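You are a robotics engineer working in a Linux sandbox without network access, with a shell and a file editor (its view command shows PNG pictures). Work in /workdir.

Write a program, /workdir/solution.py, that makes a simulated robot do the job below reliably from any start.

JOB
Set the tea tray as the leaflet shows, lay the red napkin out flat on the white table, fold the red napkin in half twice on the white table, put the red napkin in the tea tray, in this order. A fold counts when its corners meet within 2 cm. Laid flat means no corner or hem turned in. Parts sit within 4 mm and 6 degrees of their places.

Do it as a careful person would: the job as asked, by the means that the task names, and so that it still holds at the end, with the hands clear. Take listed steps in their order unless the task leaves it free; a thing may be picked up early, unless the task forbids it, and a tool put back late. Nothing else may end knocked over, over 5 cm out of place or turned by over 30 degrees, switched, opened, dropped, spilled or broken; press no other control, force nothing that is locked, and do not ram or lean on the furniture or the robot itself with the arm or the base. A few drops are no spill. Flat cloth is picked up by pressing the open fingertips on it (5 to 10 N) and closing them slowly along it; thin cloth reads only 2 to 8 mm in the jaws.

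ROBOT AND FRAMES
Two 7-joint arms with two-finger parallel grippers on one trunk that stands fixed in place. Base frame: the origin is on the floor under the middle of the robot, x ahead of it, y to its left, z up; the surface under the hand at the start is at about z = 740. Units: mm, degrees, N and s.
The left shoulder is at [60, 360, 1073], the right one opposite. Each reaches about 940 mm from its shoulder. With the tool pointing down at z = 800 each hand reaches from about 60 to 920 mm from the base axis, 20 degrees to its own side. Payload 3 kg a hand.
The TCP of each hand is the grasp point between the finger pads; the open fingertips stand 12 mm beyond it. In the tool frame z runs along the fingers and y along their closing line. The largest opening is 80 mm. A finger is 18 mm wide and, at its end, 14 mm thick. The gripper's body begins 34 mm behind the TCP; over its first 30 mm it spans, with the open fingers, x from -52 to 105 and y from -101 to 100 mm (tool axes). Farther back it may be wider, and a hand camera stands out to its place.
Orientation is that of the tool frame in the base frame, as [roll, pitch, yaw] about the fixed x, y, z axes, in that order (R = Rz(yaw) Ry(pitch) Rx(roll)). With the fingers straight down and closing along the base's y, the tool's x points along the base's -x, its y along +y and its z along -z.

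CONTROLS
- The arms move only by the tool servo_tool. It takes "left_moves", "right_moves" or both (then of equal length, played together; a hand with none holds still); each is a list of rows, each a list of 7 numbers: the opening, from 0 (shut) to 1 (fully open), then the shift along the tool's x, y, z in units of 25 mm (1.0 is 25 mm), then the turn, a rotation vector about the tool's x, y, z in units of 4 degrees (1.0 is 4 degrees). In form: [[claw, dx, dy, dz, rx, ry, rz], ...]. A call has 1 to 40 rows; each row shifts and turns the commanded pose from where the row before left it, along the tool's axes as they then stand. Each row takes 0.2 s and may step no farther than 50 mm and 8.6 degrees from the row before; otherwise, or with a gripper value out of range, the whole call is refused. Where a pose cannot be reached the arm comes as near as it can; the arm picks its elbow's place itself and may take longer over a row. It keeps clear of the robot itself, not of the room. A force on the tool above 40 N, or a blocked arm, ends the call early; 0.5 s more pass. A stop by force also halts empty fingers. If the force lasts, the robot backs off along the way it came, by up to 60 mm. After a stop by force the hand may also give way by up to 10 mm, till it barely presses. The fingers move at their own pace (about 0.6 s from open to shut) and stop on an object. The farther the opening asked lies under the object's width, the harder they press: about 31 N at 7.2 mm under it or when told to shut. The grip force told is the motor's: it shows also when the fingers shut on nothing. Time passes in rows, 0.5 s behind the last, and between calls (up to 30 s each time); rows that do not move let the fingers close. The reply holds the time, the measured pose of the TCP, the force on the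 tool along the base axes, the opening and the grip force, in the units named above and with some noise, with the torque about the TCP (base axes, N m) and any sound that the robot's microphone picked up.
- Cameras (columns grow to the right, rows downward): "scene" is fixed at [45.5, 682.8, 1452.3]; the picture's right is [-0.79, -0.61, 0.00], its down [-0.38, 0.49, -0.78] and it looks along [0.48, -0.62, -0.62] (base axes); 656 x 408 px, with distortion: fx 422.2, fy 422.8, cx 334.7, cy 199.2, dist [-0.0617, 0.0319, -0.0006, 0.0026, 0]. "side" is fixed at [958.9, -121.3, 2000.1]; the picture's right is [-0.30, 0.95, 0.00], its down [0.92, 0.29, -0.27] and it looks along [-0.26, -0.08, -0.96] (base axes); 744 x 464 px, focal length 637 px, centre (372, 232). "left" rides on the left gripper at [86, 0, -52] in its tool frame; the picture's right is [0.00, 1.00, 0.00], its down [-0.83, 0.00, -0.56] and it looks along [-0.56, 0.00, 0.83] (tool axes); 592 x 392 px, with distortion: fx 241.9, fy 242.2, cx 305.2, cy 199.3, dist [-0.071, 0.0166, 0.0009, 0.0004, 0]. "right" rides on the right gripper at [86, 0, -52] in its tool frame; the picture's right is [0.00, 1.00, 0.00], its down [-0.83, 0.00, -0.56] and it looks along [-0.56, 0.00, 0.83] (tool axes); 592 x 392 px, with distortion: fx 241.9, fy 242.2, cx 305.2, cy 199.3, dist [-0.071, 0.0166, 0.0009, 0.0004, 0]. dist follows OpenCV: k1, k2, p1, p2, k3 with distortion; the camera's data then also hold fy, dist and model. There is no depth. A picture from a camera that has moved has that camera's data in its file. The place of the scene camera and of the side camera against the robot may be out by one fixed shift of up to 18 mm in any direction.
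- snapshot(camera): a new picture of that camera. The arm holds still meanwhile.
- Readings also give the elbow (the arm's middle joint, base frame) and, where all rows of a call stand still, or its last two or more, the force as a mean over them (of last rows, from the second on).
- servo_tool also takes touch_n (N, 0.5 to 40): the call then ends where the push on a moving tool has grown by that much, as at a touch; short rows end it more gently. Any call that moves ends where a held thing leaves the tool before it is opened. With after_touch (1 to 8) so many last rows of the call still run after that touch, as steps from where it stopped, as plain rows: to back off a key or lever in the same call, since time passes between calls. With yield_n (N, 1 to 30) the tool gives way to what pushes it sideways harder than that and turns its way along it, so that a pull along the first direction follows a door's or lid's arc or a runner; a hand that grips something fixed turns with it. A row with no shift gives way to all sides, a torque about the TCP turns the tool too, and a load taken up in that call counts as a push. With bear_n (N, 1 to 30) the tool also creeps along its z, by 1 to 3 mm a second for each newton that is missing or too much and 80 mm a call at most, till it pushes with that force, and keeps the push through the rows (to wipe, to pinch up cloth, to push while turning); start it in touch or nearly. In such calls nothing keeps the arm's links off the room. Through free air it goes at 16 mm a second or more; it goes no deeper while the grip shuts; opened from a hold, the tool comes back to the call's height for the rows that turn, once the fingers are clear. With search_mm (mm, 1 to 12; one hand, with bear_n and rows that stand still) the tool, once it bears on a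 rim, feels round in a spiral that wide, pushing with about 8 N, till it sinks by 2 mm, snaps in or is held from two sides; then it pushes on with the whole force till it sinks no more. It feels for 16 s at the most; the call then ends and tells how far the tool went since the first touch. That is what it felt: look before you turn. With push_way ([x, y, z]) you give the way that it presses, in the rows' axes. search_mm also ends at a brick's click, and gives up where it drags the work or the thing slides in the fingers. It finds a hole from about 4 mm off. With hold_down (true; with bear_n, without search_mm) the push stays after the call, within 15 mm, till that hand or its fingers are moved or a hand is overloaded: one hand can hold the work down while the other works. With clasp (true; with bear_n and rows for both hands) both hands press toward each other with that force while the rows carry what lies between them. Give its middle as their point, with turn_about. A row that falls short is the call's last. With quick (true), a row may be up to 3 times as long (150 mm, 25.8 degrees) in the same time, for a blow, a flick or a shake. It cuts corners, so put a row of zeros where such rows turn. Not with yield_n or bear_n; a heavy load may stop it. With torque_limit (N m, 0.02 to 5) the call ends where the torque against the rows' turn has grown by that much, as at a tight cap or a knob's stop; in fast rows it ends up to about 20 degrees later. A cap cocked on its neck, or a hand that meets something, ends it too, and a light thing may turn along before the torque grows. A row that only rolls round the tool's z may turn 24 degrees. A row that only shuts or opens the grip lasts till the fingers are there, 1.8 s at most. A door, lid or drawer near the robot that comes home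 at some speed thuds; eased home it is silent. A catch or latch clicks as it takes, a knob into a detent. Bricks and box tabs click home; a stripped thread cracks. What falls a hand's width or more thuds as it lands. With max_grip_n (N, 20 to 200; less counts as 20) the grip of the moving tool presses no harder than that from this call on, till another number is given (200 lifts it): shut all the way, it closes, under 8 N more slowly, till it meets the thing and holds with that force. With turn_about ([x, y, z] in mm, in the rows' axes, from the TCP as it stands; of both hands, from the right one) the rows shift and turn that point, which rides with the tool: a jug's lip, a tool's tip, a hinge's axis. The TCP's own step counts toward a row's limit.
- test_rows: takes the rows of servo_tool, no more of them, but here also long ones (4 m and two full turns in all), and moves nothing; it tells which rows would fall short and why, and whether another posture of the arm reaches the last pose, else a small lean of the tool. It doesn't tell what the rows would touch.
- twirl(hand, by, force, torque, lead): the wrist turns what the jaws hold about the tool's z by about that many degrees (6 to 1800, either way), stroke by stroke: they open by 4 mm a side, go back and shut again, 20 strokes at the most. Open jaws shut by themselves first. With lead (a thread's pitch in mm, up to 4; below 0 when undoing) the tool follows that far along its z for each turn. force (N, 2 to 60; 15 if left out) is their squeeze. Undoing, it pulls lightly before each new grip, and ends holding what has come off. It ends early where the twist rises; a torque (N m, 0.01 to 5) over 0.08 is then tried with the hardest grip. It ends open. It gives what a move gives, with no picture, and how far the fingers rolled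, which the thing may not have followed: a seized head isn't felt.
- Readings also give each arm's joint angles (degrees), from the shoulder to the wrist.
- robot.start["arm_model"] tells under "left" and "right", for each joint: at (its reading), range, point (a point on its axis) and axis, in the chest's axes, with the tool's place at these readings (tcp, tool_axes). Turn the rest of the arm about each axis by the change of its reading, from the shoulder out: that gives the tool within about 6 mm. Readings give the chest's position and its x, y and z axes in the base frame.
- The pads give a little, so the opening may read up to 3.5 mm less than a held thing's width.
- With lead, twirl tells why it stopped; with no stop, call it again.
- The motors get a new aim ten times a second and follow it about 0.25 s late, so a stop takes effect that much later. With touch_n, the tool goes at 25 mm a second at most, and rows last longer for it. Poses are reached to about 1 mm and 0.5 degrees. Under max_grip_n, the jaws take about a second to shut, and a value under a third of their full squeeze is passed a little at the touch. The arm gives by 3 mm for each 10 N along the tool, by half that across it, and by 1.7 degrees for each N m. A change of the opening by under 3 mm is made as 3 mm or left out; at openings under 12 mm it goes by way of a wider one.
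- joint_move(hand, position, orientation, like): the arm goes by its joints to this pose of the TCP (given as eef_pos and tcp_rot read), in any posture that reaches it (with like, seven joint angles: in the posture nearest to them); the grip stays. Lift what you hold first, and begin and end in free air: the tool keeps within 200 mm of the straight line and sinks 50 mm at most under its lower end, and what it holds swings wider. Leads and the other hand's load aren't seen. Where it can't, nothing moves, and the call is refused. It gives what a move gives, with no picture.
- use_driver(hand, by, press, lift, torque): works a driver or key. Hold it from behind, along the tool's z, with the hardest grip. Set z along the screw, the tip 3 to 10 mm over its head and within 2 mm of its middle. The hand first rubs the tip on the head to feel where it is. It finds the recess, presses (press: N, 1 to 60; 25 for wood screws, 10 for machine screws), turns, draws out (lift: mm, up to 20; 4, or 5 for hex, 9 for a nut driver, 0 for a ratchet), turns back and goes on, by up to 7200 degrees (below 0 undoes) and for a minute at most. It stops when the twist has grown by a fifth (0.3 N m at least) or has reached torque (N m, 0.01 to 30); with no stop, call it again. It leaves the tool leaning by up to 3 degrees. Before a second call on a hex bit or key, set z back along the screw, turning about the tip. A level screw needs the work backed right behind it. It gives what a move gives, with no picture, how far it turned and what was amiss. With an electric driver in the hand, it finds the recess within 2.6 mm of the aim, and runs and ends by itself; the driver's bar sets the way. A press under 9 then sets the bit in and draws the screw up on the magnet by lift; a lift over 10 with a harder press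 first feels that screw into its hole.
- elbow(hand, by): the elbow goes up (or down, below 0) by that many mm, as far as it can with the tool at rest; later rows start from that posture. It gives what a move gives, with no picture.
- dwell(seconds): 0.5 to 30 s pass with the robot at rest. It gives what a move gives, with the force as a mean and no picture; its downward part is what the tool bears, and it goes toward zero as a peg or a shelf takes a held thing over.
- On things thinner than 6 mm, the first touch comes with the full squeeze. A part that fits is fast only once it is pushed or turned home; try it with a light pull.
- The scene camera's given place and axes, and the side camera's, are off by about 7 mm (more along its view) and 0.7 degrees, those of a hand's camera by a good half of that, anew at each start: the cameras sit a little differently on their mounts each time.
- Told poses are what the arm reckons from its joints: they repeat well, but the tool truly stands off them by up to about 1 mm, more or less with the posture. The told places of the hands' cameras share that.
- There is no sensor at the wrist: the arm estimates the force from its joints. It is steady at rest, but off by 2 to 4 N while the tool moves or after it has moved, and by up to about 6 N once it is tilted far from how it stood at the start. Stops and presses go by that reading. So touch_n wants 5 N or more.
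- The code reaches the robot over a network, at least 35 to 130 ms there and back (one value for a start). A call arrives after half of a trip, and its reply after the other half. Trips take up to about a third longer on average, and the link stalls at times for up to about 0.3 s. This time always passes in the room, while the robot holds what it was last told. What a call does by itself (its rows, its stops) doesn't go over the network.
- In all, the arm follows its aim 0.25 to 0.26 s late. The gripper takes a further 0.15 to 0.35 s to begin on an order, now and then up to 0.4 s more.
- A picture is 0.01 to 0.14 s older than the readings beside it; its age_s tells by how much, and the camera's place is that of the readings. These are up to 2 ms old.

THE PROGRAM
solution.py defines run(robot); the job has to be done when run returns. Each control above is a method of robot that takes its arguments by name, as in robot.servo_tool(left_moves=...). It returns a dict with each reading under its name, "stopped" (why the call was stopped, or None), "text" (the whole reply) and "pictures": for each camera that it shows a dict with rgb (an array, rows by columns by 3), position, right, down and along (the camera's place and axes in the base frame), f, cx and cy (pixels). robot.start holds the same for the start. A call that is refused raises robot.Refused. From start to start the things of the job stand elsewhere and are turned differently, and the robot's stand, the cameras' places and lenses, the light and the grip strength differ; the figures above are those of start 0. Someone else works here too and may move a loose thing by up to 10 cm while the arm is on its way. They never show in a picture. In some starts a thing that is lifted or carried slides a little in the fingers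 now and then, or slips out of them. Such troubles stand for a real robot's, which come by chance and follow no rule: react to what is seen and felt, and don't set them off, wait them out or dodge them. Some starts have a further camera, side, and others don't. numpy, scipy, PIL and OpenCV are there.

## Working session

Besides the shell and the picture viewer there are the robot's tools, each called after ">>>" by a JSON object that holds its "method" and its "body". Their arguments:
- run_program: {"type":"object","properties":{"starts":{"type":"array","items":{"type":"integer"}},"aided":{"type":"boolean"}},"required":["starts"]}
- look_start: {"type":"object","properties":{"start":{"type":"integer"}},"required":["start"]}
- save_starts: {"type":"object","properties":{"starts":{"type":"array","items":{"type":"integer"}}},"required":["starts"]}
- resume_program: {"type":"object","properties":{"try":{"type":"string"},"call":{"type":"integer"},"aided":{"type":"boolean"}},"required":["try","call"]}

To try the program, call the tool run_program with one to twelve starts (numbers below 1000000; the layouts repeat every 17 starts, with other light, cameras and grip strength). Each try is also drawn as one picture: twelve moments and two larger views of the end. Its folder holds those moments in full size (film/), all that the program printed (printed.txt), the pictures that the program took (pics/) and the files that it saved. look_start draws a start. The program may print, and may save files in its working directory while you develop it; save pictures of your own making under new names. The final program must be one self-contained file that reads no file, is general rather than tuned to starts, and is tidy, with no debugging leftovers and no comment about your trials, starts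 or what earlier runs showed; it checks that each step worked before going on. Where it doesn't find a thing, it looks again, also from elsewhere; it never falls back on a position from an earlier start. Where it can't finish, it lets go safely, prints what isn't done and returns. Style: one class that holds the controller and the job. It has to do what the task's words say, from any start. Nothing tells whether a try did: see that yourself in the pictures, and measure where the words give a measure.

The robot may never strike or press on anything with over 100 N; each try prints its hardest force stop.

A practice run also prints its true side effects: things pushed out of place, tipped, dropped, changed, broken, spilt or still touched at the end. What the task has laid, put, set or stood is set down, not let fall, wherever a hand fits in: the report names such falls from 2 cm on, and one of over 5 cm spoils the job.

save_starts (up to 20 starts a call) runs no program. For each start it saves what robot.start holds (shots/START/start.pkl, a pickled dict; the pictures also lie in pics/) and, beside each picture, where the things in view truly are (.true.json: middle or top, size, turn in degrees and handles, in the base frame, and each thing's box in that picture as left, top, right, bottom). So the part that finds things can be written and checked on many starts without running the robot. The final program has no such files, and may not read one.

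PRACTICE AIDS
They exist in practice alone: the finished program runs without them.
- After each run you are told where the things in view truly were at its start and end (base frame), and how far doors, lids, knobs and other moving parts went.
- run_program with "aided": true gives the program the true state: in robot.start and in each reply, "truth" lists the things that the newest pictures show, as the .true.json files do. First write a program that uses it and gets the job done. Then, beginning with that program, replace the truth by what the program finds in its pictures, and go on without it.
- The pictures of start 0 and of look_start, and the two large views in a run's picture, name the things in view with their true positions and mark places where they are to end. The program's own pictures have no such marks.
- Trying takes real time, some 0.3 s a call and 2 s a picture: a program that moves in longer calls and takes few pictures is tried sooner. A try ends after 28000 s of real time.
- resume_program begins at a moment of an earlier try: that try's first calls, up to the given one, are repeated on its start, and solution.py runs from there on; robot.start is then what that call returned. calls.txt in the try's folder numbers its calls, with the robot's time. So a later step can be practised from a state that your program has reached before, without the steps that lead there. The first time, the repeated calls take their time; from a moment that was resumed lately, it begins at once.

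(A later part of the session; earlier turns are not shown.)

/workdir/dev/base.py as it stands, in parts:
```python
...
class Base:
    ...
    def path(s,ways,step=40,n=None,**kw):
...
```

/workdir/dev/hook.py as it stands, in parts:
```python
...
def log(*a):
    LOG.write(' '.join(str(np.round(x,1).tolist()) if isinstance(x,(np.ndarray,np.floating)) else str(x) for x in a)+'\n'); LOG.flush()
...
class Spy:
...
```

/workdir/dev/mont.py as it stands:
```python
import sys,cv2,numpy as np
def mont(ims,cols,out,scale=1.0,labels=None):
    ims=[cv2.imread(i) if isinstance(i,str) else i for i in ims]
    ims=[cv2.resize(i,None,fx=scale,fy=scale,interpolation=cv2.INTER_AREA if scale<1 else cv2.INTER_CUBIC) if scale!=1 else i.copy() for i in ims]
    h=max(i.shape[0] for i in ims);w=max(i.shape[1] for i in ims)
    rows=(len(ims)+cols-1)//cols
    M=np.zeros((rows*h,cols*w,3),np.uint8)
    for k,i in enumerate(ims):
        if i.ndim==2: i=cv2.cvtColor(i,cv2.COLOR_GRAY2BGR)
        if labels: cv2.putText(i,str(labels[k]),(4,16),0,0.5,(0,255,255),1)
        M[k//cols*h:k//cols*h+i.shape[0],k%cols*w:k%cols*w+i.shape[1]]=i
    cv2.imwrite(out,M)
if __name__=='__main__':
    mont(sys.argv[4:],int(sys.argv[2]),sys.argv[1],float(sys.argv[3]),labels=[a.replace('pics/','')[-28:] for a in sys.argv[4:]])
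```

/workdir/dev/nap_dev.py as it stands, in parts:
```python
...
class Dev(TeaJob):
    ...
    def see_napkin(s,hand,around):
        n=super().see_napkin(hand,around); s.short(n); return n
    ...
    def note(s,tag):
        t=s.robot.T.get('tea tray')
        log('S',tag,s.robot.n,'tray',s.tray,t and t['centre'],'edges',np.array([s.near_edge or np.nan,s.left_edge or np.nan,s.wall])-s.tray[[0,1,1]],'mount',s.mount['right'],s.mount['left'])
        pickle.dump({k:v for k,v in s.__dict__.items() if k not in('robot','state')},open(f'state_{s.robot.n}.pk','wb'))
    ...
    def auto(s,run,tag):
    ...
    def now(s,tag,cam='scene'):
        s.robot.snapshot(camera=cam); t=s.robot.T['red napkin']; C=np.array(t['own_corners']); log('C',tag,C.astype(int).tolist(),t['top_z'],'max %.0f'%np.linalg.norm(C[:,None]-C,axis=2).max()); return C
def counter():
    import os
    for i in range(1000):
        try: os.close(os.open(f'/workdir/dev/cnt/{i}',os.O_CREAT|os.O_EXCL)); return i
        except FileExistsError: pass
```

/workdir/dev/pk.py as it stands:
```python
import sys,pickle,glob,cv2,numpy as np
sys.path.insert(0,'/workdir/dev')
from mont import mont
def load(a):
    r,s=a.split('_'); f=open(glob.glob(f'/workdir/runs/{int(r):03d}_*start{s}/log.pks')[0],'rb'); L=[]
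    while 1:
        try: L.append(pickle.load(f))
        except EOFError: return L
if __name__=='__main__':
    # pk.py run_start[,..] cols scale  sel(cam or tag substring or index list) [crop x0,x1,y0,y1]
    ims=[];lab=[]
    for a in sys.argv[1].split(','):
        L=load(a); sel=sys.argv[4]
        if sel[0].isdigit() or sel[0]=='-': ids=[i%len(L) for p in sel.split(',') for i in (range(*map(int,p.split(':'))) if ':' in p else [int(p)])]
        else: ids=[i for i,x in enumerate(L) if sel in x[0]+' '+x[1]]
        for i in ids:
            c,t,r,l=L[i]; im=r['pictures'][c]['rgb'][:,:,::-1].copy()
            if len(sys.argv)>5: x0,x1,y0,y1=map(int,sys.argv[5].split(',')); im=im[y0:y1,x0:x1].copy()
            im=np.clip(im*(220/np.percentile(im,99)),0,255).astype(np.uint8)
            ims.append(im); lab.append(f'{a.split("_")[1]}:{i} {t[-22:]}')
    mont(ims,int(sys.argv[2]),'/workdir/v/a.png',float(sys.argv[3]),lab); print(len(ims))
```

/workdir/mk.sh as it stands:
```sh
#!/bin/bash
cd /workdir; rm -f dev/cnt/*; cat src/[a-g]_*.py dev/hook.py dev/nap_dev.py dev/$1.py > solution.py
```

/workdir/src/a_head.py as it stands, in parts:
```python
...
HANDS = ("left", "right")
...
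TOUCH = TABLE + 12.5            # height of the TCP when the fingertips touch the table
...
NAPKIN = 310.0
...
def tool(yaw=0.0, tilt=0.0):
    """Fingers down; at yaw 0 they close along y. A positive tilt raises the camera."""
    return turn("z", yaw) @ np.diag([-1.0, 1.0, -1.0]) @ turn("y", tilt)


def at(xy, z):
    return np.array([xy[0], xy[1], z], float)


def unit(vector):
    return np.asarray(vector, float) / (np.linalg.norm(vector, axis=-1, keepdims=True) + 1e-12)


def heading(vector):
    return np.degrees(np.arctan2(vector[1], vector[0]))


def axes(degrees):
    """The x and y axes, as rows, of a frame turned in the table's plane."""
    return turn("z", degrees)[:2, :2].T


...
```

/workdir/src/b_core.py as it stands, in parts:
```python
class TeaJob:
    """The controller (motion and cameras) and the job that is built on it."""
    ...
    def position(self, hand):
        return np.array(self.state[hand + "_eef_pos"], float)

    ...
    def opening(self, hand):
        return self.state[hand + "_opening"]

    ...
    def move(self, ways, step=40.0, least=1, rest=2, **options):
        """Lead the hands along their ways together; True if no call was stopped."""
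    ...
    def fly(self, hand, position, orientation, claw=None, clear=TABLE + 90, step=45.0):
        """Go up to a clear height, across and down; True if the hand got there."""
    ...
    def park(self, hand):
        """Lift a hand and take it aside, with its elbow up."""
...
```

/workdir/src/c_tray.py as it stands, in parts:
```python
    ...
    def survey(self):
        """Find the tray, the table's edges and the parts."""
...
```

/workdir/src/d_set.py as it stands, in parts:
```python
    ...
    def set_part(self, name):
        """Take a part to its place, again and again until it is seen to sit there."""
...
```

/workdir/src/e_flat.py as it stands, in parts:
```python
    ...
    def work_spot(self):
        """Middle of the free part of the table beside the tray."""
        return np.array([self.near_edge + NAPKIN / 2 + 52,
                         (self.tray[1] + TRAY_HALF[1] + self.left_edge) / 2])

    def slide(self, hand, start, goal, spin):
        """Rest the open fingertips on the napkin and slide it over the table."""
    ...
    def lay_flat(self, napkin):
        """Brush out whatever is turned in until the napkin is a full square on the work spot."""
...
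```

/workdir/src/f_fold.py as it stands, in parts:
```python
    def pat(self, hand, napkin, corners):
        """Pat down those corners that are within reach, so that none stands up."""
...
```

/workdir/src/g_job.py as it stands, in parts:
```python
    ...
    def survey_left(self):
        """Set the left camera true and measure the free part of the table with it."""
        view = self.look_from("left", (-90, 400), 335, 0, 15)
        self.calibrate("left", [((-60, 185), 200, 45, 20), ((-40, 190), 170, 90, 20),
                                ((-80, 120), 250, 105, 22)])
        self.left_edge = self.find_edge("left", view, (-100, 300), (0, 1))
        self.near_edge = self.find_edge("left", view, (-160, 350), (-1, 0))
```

View /workdir/v/a.png

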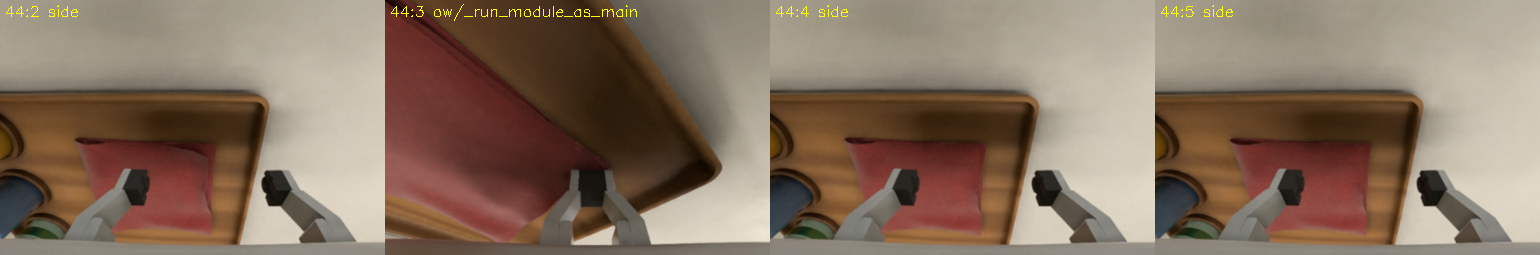

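```bash
cd /workdir; for s in 34 40 45 41 36; do grep -A1 -B1 -E "^S (flat|fold1)" <(grep -E "^(S|N) " runs/050_start$s/log.txt) | grep ^N | tail -2| cut -c1-150; grep -E "first_fold" runs/050_start$s/log.txt | sed -n '5,8p' | cut -c1-160; done; cat > /tmp/x.py <<'E'
import sys; sys.path.insert(0,'/workdir/dev')
from pk import *
ims=[];lab=[]
for st in (40,45,41):
    L=load(f'50_{st}'); i=[i for i,x in enumerate(L) if x[1].startswith('see_napkin/see_napkin/hang')][0]
    for k in (i-3,i-2,i-1):
        c,t,r,l=L[k]; im=r['pictures'][c]['rgb'][20:290,130:480,::-1]; ims.append(np.clip(im*(250/np.percentile(im,99)),0,255).astype(np.uint8)); lab.append(f'{st}:{k}')
mont(ims,3,'/workdir/v/a.png',1,lab)
E
python3 /tmp/x.py
```

```text
N c[-70. 418.] yaw -0.5 size [314. 315.] gap 9 area 0.98 | [816 399](-2,-310,1) (0,0,1) (-309,5,6) (-311,-304,1) top 752.0 max 440
N c[-147.  418.] yaw -0.5 size [160. 323.] gap 8 area 0.50 | [661 400](-3,-311,2) (0,0,2) (-5,6,1) (-13,-307,1) top 755.0 max 317
  #154 [304] first_fold left n=16 [659.1, 387.4, 753.3] [179.7, -0.5, 89.7] F [-0.7, -0.2, 8.7] open 1.9 
  #154 [304] first_fold right n=16 [657.7, 121.8, 753.5] [-179.7, 0.1, -90.4] F [-1.1, -1.4, 7.3] open 1.9 
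  #155 [306] both/first_fold left n=7 [657.1, 388.6, 782.7] [-179.9, 0.2, 89.7] F [-0.3, -0.1, -2.0] open 1.9 
  #155 [306] both/first_fold right n=7 [656.6, 120.4, 782.3] [179.8, 0.0, -90.4] F [-0.4, -0.5, -2.4] open 1.9 
N c[-70. 409.] yaw -1.0 size [313. 315.] gap 10 area 0.97 | [718 343](-8,-309,1) (0,0,1) (-313,9,1) (-312,-303,1) top 745.0 max 441
N c[-151.  406.] yaw -1.5 size [159. 327.] gap 17 area 0.49 | [562 344](-11,-312,1) (0,0,2) (-5,-5,1) (-45,-317,2) top 763.0 max 320
  #142 [281] first_fold left n=16 [560.2, 327.0, 753.5] [179.7, -0.2, 89.0] F [0.7, 0.6, 6.9] open 1.9 
  #142 [281] first_fold right n=16 [555.2, 62.8, 753.7] [-179.5, 0.2, -90.6] F [-1.0, -0.2, 7.7] open 2.0 
  #143 [283] both/first_fold left n=7 [559.4, 326.9, 784.0] [-179.7, 0.2, 89.0] F [1.7, 0.4, -0.4] open 1.9 
  #143 [283] both/first_fold right n=7 [553.2, 62.0, 783.8] [179.4, -0.1, -91.1] F [-0.7, 0.4, -0.3] open 2.0 
N c[-73. 415.] yaw -1.0 size [313. 317.] gap 10 area 0.98 | [768 400](-8,-312,1) (0,0,1) (-307,10,10) (-317,-297,1) top 750.0 max 440
N c[-152.  418.] yaw -1.5 size [174. 322.] gap 15 area 0.52 | [607 404](4,-313,1) (0,0,1) (-24,-10,1) (-36,-281,1) top 760.0 max 313
  #157 [306] first_fold left n=16 [609.6, 388.3, 753.4] [179.7, -0.1, 88.7] F [1.3, 1.3, 7.8] open 1.9 
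  #157 [306] first_fold right n=16 [602.3, 121.2, 753.6] [-179.7, 0.2, -91.1] F [0.2, 0.6, 7.1] open 1.7 
  #158 [308] both/first_fold left n=7 [607.7, 388.1, 783.8] [180.0, 0.4, 89.3] F [0.1, 0.3, -1.8] open 1.9 
  #158 [308] both/first_fold right n=7 [599.8, 118.7, 783.1] [-179.9, -0.2, -91.1] F [0.1, 0.6, -1.6] open 1.7 
N c[-65. 409.] yaw -4.0 size [311. 314.] gap 10 area 0.97 | [626 438](-24,-305,1) (0,0,1) (-312,24,1) (-326,-284,1) top 746.0 max 437
N c[-80. 411.] yaw -5.0 size [160. 320.] gap 9 area 0.50 | [533 445](-24,-309,2) (0,0,2) (-4,8,1) (-30,-303,1) top 756.0 max 318
  #166 [326] first_fold left n=16 [468.3, 427.2, 753.2] [179.9, -0.5, 85.7] F [1.9, 0.0, 4.4] open 2.0 
  #166 [326] first_fold right n=16 [451.8, 165.0, 753.4] [-180.0, 0.4, -94.1] F [0.2, -0.6, 7.0] open 2.0 
  #167 [328] both/first_fold left n=7 [467.6, 427.4, 785.3] [-179.9, 0.2, 86.1] F [-1.1, 1.5, 0.1] open 1.7 
  #167 [328] both/first_fold right n=7 [450.0, 163.4, 783.5] [-179.9, -0.1, -94.1] F [0.0, -0.6, -1.6] open 2.0 
N c[-68. 412.] yaw -3.5 size [311. 312.] gap 10 area 0.96 | [773 241](-19,-306,1) (0,0,1) (-309,22,1) (-324,-286,1) top 748.0 max 438
N c[-139.  415.] yaw -4.0 size [160. 319.] gap 9 area 0.50 | [621 251](-21,-311,2) (0,0,2) (-4,8,1) (-28,-305,1) top 756.0 max 319
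  #158 [300] first_fold left n=16 [617.7, 229.1, 754.0] [179.8, -0.1, 86.8] F [2.6, 2.5, 5.5] open 1.9 
  #158 [300] first_fold right n=16 [602.3, -32.9, 753.5] [-179.9, 0.0, -93.4] F [3.0, -2.5, 7.9] open 2.3 
  #159 [302] both/first_fold left n=7 [615.7, 230.4, 783.9] [-179.6, -0.2, 86.3] F [2.1, 1.4, 0.3] open 1.9 
  #159 [302] both/first_fold right n=7 [600.8, -33.4, 783.5] [179.9, 0.0, -93.4] F [2.9, -1.0, -1.3] open 2.3 
```

View /workdir/v/a.png

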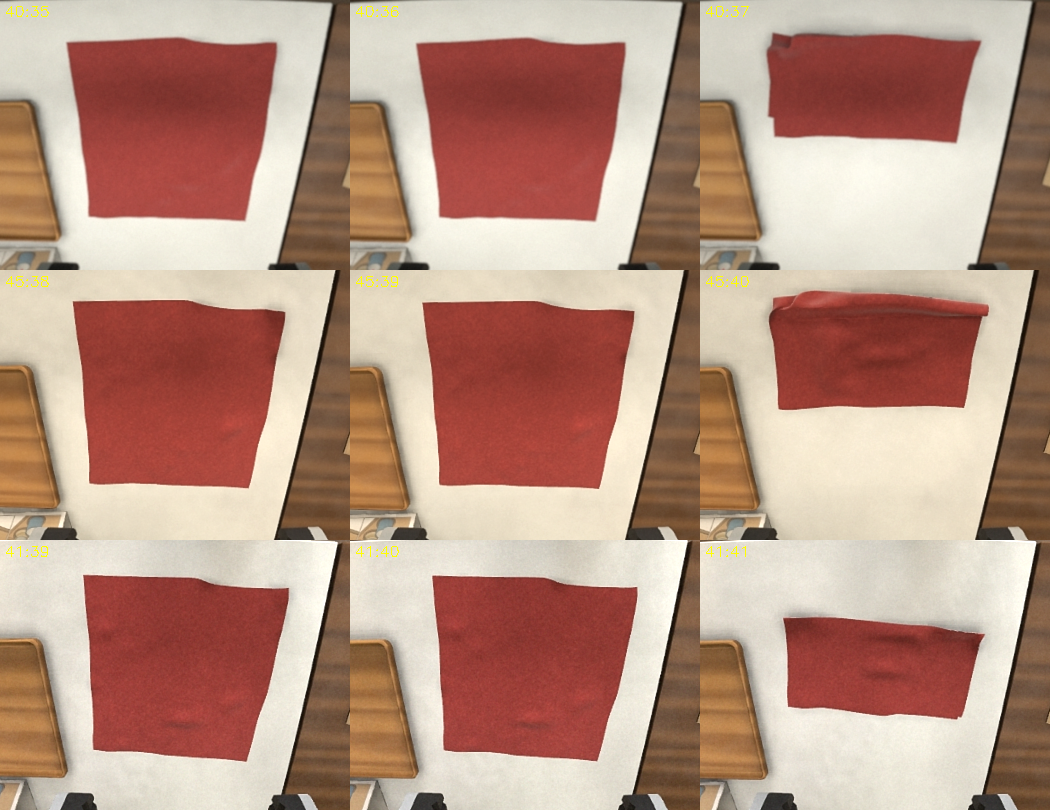

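```bash
cd /workdir; cat > dev/e29.py <<'E'
class X(Dev):
    def unroll(s,n,h=4.0):
        home=s.work_spot()
        s.slide('left',n['centre'],home+[75,0],-n['yaw']); n=s.see_napkin('left',home)
        x=n['centre'][0]-n['size'][0]/2; ys={'left':n['centre'][1]+85,'right':n['centre'][1]-85}; P={'left':tool(-90),'right':tool(90)}
        s.fly('left',at([x+50,ys['left']],TOUCH+35),P['left'],0.0); s.fly('right',at([x+50,ys['right']],TOUCH+35),P['right'],0.0)
        for dx in (50,0,-50,-100,-150,-190):
            s.move({k:[(at([x+dx,ys[k]],TOUCH+h),None,None)] for k in HANDS},step=12,rest=0); s.now(str(dx))
        s.move({k:[(at([x-200,ys[k]],TOUCH+60),None,None)] for k in HANDS},step=12,rest=0); s.park('right')
        return s.see_napkin('left',home)
def run(robot):
    s=X(Spy(robot)); s.auto(50,'fold1' ); k=counter()
    n=s.see_napkin('left',s.work_spot()); s.unroll(n)
E
./mk.sh e29
```

```text
(no output)
```

>>> {"method": "resume_program", "body": {"try": "050_start45", "call": 163, "aided": true}}

```text
start 45: the program ran to its end; ended at 368 s after 30 calls; force stops 0; side effects: none; picture: runs/056_start45/film.png
truly, at the start (base frame, mm): tea glass middle [480.0, 73.0, 784.0], turned 149.0 degrees; tea infuser middle [482.0, -365.0, 776.0], turned 76.0 degrees; sugar pot middle [462.0, -239.0, 768.0], turned 86.0 degrees; sugar pot lid middle [483.0, -22.0, 756.0], turned 60.0 degrees; milk jug middle [468.0, -133.0, 774.0], turned -178.0 degrees; red napkin middle [622.0, 289.0, 744.0], its own corners [[662.0, 258.0, 741.0], [736.0, 464.0, 741.0], [589.0, 257.0, 741.0], [503.0, 120.0, 741.0]], 71% lying open; white table top [725.0, -67.0, 740.0], turned 90.0 degrees; tea tray top [675.0, -112.0, 747.0], turned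 -90.0 degrees; tea tray middle [675.0, -160.0, 750.0], turned -90.0 degrees
truly, at the end (base frame, mm): tea glass middle [762.0, -290.0, 791.0], turned 155.0 degrees; tea infuser middle [762.0, -290.0, 811.0], turned 76.0 degrees; sugar pot middle [674.0, -289.0, 775.0], turned 56.0 degrees; sugar pot lid middle [675.0, -289.0, 811.0], turned 136.0 degrees; milk jug middle [589.0, -289.0, 781.0], turned -176.0 degrees; red napkin middle [489.0, 205.0, 741.0], its own corners [[470.0, 20.0, 741.0], [650.0, 276.0, 741.0], [625.0, 284.0, 741.0], [450.0, 67.0, 741.0]], 54% lying open; white table top [725.0, -67.0, 740.0], turned 90.0 degrees; tea tray top [675.0, -112.0, 747.0], turned -90.0 degrees
truly, parts that move: pizza box right lid wing turns from 90 (shut) to 0 (open) degrees: 0 at the start, 0 to 0 on the way, 0 at the end; pizza box right back ear turns from 90 (shut) to 0 (open) degrees: 0 at the start, 0 to 0 on the way, 0 at the end; pizza box lid flap turns from 90 (shut) to 0 (open) degrees: 0 at the start, 0 to 0 on the way, 0 at the end; pizza box lid turns from 90 (shut) to 0 (open) degrees: 0 at the start, 0 to 0 on the way, 0 at the end; pizza box back wall turns from 90 (shut) to 0 (open) degrees: -0 at the start, -0 to -0 on the way, -0 at the end; pizza box left lid wing turns from 90 (shut) to 0 (open) degrees: 0 at the start, 0 to 0 on the way, 0 at the end; pizza box left back ear turns from 90 (shut) to 0 (open) degrees: 0 at the start, 0 to 0 on the way, 0 at the end
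```

```bash
cd /workdir; grep -hE "^(T|F2|N|C) |TEXT" runs/056_*/log.txt | cut -c1-170; grep unroll runs/056_*/log.txt | grep n= | cut -c1-130 | sed -n '5,12p'; python3 dev/pk.py 56_45 5 0.5 1:11
```

```text
N c[-152.  418.] yaw -1.5 size [174. 322.] gap 15 area 0.52 | [607 404](4,-313,1) (0,0,1) (-24,-10,1) (-36,-281,1) top 760.0 max 313
N c[ -3. 415.] yaw 1.5 size [169. 326.] gap 17 area 0.52 | [758 402](7,-314,1) (0,0,1) (-24,-10,1) (-35,-286,1) top 766.0 max 314
C 50 [[765, 89, 741], [758, 402, 741], [734, 392, 741], [723, 116, 741]] 764.0 max 313
C 0 [[705, 68, 741], [752, 377, 741], [726, 372, 741], [668, 101, 741]] 757.0 max 313
C -50 [[635, 48, 741], [735, 344, 741], [708, 344, 741], [604, 87, 741]] 757.0 max 312
C -100 [[568, 33, 741], [708, 312, 741], [682, 317, 741], [542, 77, 741]] 757.0 max 312
C -150 [[501, 24, 741], [671, 287, 741], [645, 294, 741], [481, 70, 741]] 755.0 max 313
C -190 [[470, 20, 741], [650, 276, 741], [625, 284, 741], [450, 67, 741]] 753.0 max 313
N c[-185.  367.] yaw -34.5 size [173. 327.] gap 28 area 0.52 | [650 276](-180,-256,1) (0,0,1) (-25,8,1) (-200,-209,1) top 753.0 max 313
  #10 [342] unroll left n=15 [638.0, 340.6, 787.6] [-179.8, -0.2, 89.7] F [0.4, 0.5, 0.1] open 0.0 
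  #11 [346] unroll right n=19 [639.7, 169.7, 788.3] [-179.7, 0.1, -90.2] F [1.5, 0.9, 0.0] open 0.0 
  #12 [348] unroll left n=3 [637.3, 340.2, 756.4] [-179.7, -0.2, 89.6] F [-0.1, 1.0, 0.6] open 0.0 
  #12 [348] unroll right n=3 [636.9, 170.2, 757.0] [-179.7, 0.1, -90.2] F [1.2, -0.1, -1.6] open 0.0 
  #14 [349] unroll left n=5 [587.6, 340.4, 756.2] [180.0, -0.2, 89.7] F [-0.2, 0.9, 0.5] open 0.0 
  #14 [349] unroll right n=5 [588.0, 168.8, 756.3] [-179.6, 0.1, -90.2] F [2.7, -2.2, -1.1] open 0.0 
  #16 [351] unroll left n=5 [537.7, 339.1, 757.0] [180.0, -0.2, 89.7] F [0.8, 0.6, -0.5] open 0.0 
  #16 [351] unroll right n=5 [537.1, 170.4, 757.2] [-179.6, 0.1, -90.2] F [1.7, 0.2, -0.6] open 0.0 
10
```

View /workdir/v/a.png

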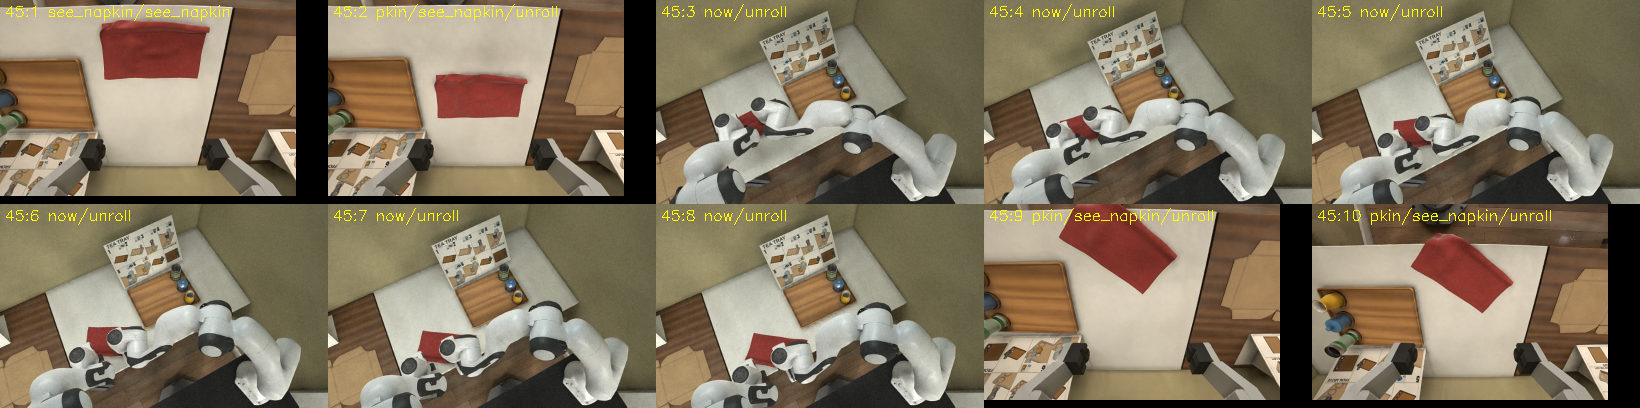

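```bash
cd /workdir; cat > dev/e30.py <<'E'
class X(Dev):
    def fold1(self, napkin, off, claw=0.5):
        along, across = axes(napkin["yaw"])
        self.robot.snapshot(camera='scene'); C=np.array(self.robot.T['red napkin']['own_corners'])[:,:2]
        grips = {"left": (C[1]+C[2]) / 2 - across * 20+along*off[0], "right": (C[0]+C[3]) / 2 + across * 20+along*off[1]}
        poses = {"left": tool(napkin["yaw"] - 90), "right": tool(napkin["yaw"] + 90)}
        def both(*points, claw=None, **options):
            return self.move({hand: [(at(grips[hand] + along * shift, TOUCH + height), poses[hand], claw)
                                     for shift, height in points] for hand in HANDS}, **options)
        def see(t): self.robot.snapshot(camera='left'); C=self.now(t,'right')
        for hand in HANDS:
            self.fly(hand, at(grips[hand], TOUCH + 35), poses[hand], claw)
        both((0, 7.5), rest=0)
        self.move({hand: [(None, None, None), (None, None, 0.0)] for hand in HANDS}, least=[7, 6], rest=3, bear_n=7); see('pinch')
        both((0, 5), (0, 5), (0, 35), least=[1, 2, 4], rest=0)
        hang, ahead = NAPKIN / 2 - 15, max(0.0, 520 - napkin["centre"][0])
        both((0, 60), (0, hang + 50), (35 + ahead, hang + 50), (35 + ahead, hang + 25), step=20); see('hang')
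        both((ahead + 20, hang), (ahead - 25, 0.72 * hang), (ahead - 0.8 * hang, 25), (ahead - hang, 8), step=15); see('down')
        self.move({hand: [(None, None, 0.4), (None, None, None), (self.position(hand) + [0, 0, 70], None, None)] for hand in HANDS}, least=[1, 2, 4], rest=0); see('open')
def run(robot):
    s=X(Spy(robot)); s.auto(50,'flat' ); k=counter()
    n=s.see_napkin('left',s.work_spot()); s.fold1(n,[(-6,-6),(6,6)][k%2]); s.park('right'); s.see_napkin('left',s.work_spot())
E
./mk.sh e30
```

```text
(no output)
```

>>> {"method": "resume_program", "body": {"try": "050_start45", "call": 151, "aided": true}}

```text
start 45: the program ran to its end; ended at 326 s after 24 calls; force stops 0; side effects: none; picture: runs/057_start45/film.png
truly, at the start (base frame, mm): tea glass middle [480.0, 73.0, 784.0], turned 149.0 degrees; tea infuser middle [482.0, -365.0, 776.0], turned 76.0 degrees; sugar pot middle [462.0, -239.0, 768.0], turned 86.0 degrees; sugar pot lid middle [483.0, -22.0, 756.0], turned 60.0 degrees; milk jug middle [468.0, -133.0, 774.0], turned -178.0 degrees; red napkin middle [622.0, 289.0, 744.0], its own corners [[662.0, 258.0, 741.0], [736.0, 464.0, 741.0], [589.0, 257.0, 741.0], [503.0, 120.0, 741.0]], 71% lying open; white table top [725.0, -67.0, 740.0], turned 90.0 degrees; tea tray top [675.0, -112.0, 747.0], turned -90.0 degrees; tea tray middle [675.0, -160.0, 750.0], turned -90.0 degrees
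truly, at the end (base frame, mm): tea glass middle [762.0, -290.0, 791.0], turned 155.0 degrees; tea infuser middle [762.0, -290.0, 811.0], turned 76.0 degrees; sugar pot middle [674.0, -289.0, 775.0], turned 56.0 degrees; sugar pot lid middle [675.0, -289.0, 811.0], turned 136.0 degrees; milk jug middle [589.0, -289.0, 781.0], turned -176.0 degrees; red napkin middle [525.0, 252.0, 742.0], its own corners [[594.0, 85.0, 741.0], [611.0, 398.0, 742.0], [607.0, 401.0, 741.0], [571.0, 89.0, 741.0]], 50% lying open; white table top [725.0, -67.0, 740.0], turned 90.0 degrees; tea tray top [675.0, -112.0, 747.0], turned -90.0 degrees
truly, parts that move: pizza box right lid wing turns from 90 (shut) to 0 (open) degrees: 0 at the start, 0 to 0 on the way, 0 at the end; pizza box right back ear turns from 90 (shut) to 0 (open) degrees: 0 at the start, 0 to 0 on the way, 0 at the end; pizza box lid flap turns from 90 (shut) to 0 (open) degrees: 0 at the start, 0 to 0 on the way, 0 at the end; pizza box lid turns from 90 (shut) to 0 (open) degrees: 0 at the start, 0 to 0 on the way, 0 at the end; pizza box back wall turns from 90 (shut) to 0 (open) degrees: -0 at the start, -0 to -0 on the way, -0 at the end; pizza box left lid wing turns from 90 (shut) to 0 (open) degrees: 0 at the start, 0 to 0 on the way, 0 at the end; pizza box left back ear turns from 90 (shut) to 0 (open) degrees: 0 at the start, 0 to 0 on the way, 0 at the end
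```

>>> {"method": "resume_program", "body": {"try": "050_start45", "call": 151, "aided": true}}

```text
start 45: the program ran to its end; ended at 327 s after 24 calls; force stops 0; side effects: none; picture: runs/058_start45/film.png
truly, at the start (base frame, mm): tea glass middle [480.0, 73.0, 784.0], turned 149.0 degrees; tea infuser middle [482.0, -365.0, 776.0], turned 76.0 degrees; sugar pot middle [462.0, -239.0, 768.0], turned 86.0 degrees; sugar pot lid middle [483.0, -22.0, 756.0], turned 60.0 degrees; milk jug middle [468.0, -133.0, 774.0], turned -178.0 degrees; red napkin middle [622.0, 289.0, 744.0], its own corners [[662.0, 258.0, 741.0], [736.0, 464.0, 741.0], [589.0, 257.0, 741.0], [503.0, 120.0, 741.0]], 71% lying open; white table top [725.0, -67.0, 740.0], turned 90.0 degrees; tea tray top [675.0, -112.0, 747.0], turned -90.0 degrees; tea tray middle [675.0, -160.0, 750.0], turned -90.0 degrees
truly, at the end (base frame, mm): tea glass middle [762.0, -290.0, 791.0], turned 155.0 degrees; tea infuser middle [762.0, -290.0, 811.0], turned 76.0 degrees; sugar pot middle [674.0, -289.0, 775.0], turned 56.0 degrees; sugar pot lid middle [675.0, -289.0, 811.0], turned 136.0 degrees; milk jug middle [589.0, -289.0, 781.0], turned -176.0 degrees; red napkin middle [524.0, 253.0, 744.0], its own corners [[626.0, 100.0, 741.0], [582.0, 412.0, 742.0], [581.0, 401.0, 741.0], [535.0, 97.0, 742.0]], 48% lying open; white table top [725.0, -67.0, 740.0], turned 90.0 degrees; tea tray top [675.0, -112.0, 747.0], turned -90.0 degrees
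truly, parts that move: pizza box lid flap turns from 90 (shut) to 0 (open) degrees: 0 at the start, 0 to 0 on the way, 0 at the end; pizza box lid turns from 90 (shut) to 0 (open) degrees: 0 at the start, 0 to 0 on the way, 0 at the end; pizza box left lid wing turns from 90 (shut) to 0 (open) degrees: 0 at the start, 0 to 0 on the way, 0 at the end; pizza box right lid wing turns from 90 (shut) to 0 (open) degrees: 0 at the start, 0 to 0 on the way, 0 at the end
```

```bash
cd /workdir; grep -hE "^(T|F2|N|C) |TEXT" runs/05[78]_*/log.txt | cut -c1-170; python3 dev/pk.py 57_45,58_45 8 0.62 fold1 150,450,30,350
```

```text
N c[-73. 416.] yaw -1.5 size [313. 316.] gap 9 area 0.98 | [768 400](-8,-312,1) (0,0,1) (-307,10,10) (-317,-297,1) top 750.0 max 440
C pinch [[723, 79, 741], [752, 390, 741], [475, 410, 746], [490, 93, 741]] 755.0 max 414
C hang [[648, 83, 773], [643, 392, 762], [619, 395, 766], [641, 97, 781]] 920.0 max 313
C down [[594, 84, 741], [611, 398, 742], [608, 401, 741], [571, 89, 741]] 761.0 max 317
C open [[594, 85, 741], [611, 398, 742], [607, 401, 741], [571, 89, 741]] 759.0 max 316
N c[-155.  414.] yaw -3.5 size [161. 322.] gap 10 area 0.50 | [611 398](-17,-313,1) (0,0,2) (-4,3,1) (-40,-309,1) top 759.0 max 316
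N c[-73. 416.] yaw -1.5 size [313. 316.] gap 9 area 0.98 | [768 400](-8,-312,1) (0,0,1) (-307,10,10) (-317,-297,1) top 750.0 max 440
C pinch [[751, 90, 741], [752, 405, 741], [472, 410, 746], [483, 96, 741]] 757.0 max 425
C hang [[660, 102, 764], [663, 390, 780], [610, 397, 782], [641, 136, 782]] 918.0 max 300
C down [[614, 97, 741], [582, 413, 742], [581, 401, 741], [523, 99, 741]] 764.0 max 319
C open [[626, 100, 741], [582, 412, 742], [581, 401, 741], [535, 97, 742]] 763.0 max 318
N c[-141.  417.] yaw 0.0 size [176. 312.] gap 38 area 0.48 | [582 412](44,-312,1) (0,0,2) (-1,-11,1) (-47,-315,2) top 763.0 max 318
18
```

View /workdir/v/a.png

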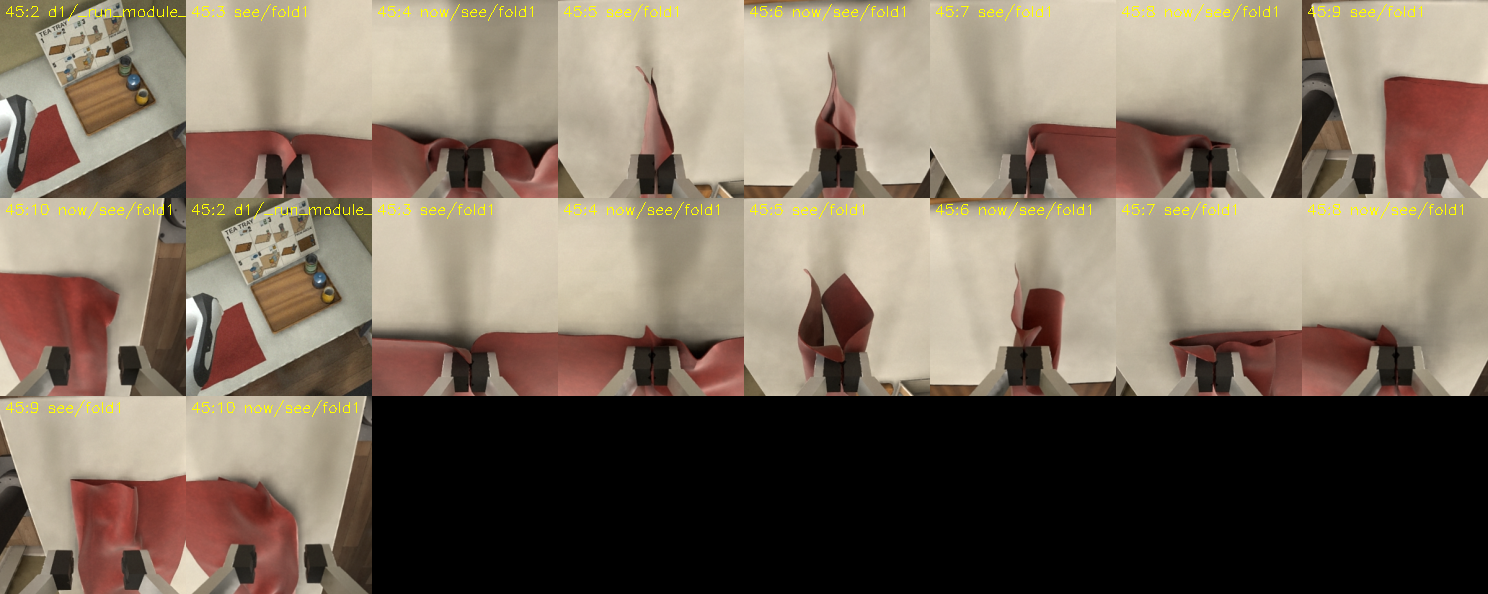

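```bash
cd /workdir; cat > dev/e31.py <<'E'
import itertools
class X(Dev):
    def corners(s,cam='scene'):
        s.robot.snapshot(camera=cam); return np.array(s.robot.T['red napkin']['own_corners'])
    def trial(self, wide, inset, off, force=7, rows=6):
        C=self.corners(); C0=C.copy(); C=C[:,:2]
        across=unit(C[1]+C[2]-C[0]-C[3]); along=np.array([across[1],-across[0]]); yaw=heading(along)
        sides=[np.linalg.norm(C[i]-C[i-1]) for i in range(4)]
        if min(sides)<298 or abs(yaw)>8 or np.linalg.norm(C.mean(0)-self.work_spot())>30:
            self.park('right'); self.lay_flat(TeaJob.see_napkin(self,'left',self.work_spot())); log('T relay',np.array(sides))
            C=self.corners(); C0=C.copy(); C=C[:,:2]; across=unit(C[1]+C[2]-C[0]-C[3]); along=np.array([across[1],-across[0]]); yaw=heading(along)
        grips = {"left": (C[1]+C[2]) / 2 - across * inset+along*off, "right": (C[0]+C[3]) / 2 + across * inset+along*off}
        poses = {"left": tool(yaw - 90), "right": tool(yaw + 90)}
        def both(*points, claw=None, **options):
            return self.move({hand: [(at(grips[hand] + along * shift, TOUCH + height), poses[hand], claw) for shift, height in points] for hand in HANDS}, **options)
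        for hand in HANDS:
            if np.linalg.norm(self.position(hand)[:2]-grips[hand])>60: self.fly(hand, at(grips[hand], TOUCH + 35), poses[hand], wide/80)
        both((0,35),(0, 7.5), claw=wide/80,rest=2)
        self.move({hand: [(None, None, None), (None, None, 0.0)] for hand in HANDS}, least=[7, rows], rest=3, bear_n=force)
        both((0, 5), (0, 5), (0, 35), (0,60), least=[1, 2, 4, 2], rest=2)
        self.robot.tag=f' w{wide} i{inset} o{off}'
        self.robot.snapshot(camera='left'); D=self.corners('right')
        self.robot.tag=''
        d=lambda i,h: abs((D[i,:2]-grips[h])@along)
        log('T',wide,inset,off,force,rows,'L %.0f %.0f %.1f R %.0f %.0f %.1f'%(d(1,'left'),d(2,'left'),self.opening('left'),d(0,'right'),d(3,'right'),self.opening('right')),'sides %.0f %.0f'%(np.linalg.norm(C[1]-C[2]),np.linalg.norm(C[0]-C[3])))
        both((0,5),step=15,rest=0)
        self.move({hand: [(None, None, None), (None, None, 1.0)] for hand in HANDS}, least=[5, 6], rest=2, bear_n=4)
        both((0,35),rest=0)
def run(robot):
    s=X(Spy(robot)); k=counter()
    combos=list(itertools.product((32,40,52,62),(8,20),(-5,0,5))); np.random.RandomState(k//2).shuffle(combos)
    s.survey(); s.set_part('tea glass'); s.park('right'); s.survey_left()
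    n=s.lay_flat(s.see_napkin('left',s.work_spot())); s.pat('left',n,n['corners']); s.note('flat')
    for c in combos[k%2*12:][:12]: s.trial(*c)
E
./mk.sh e31
```

```text
(no output)
```

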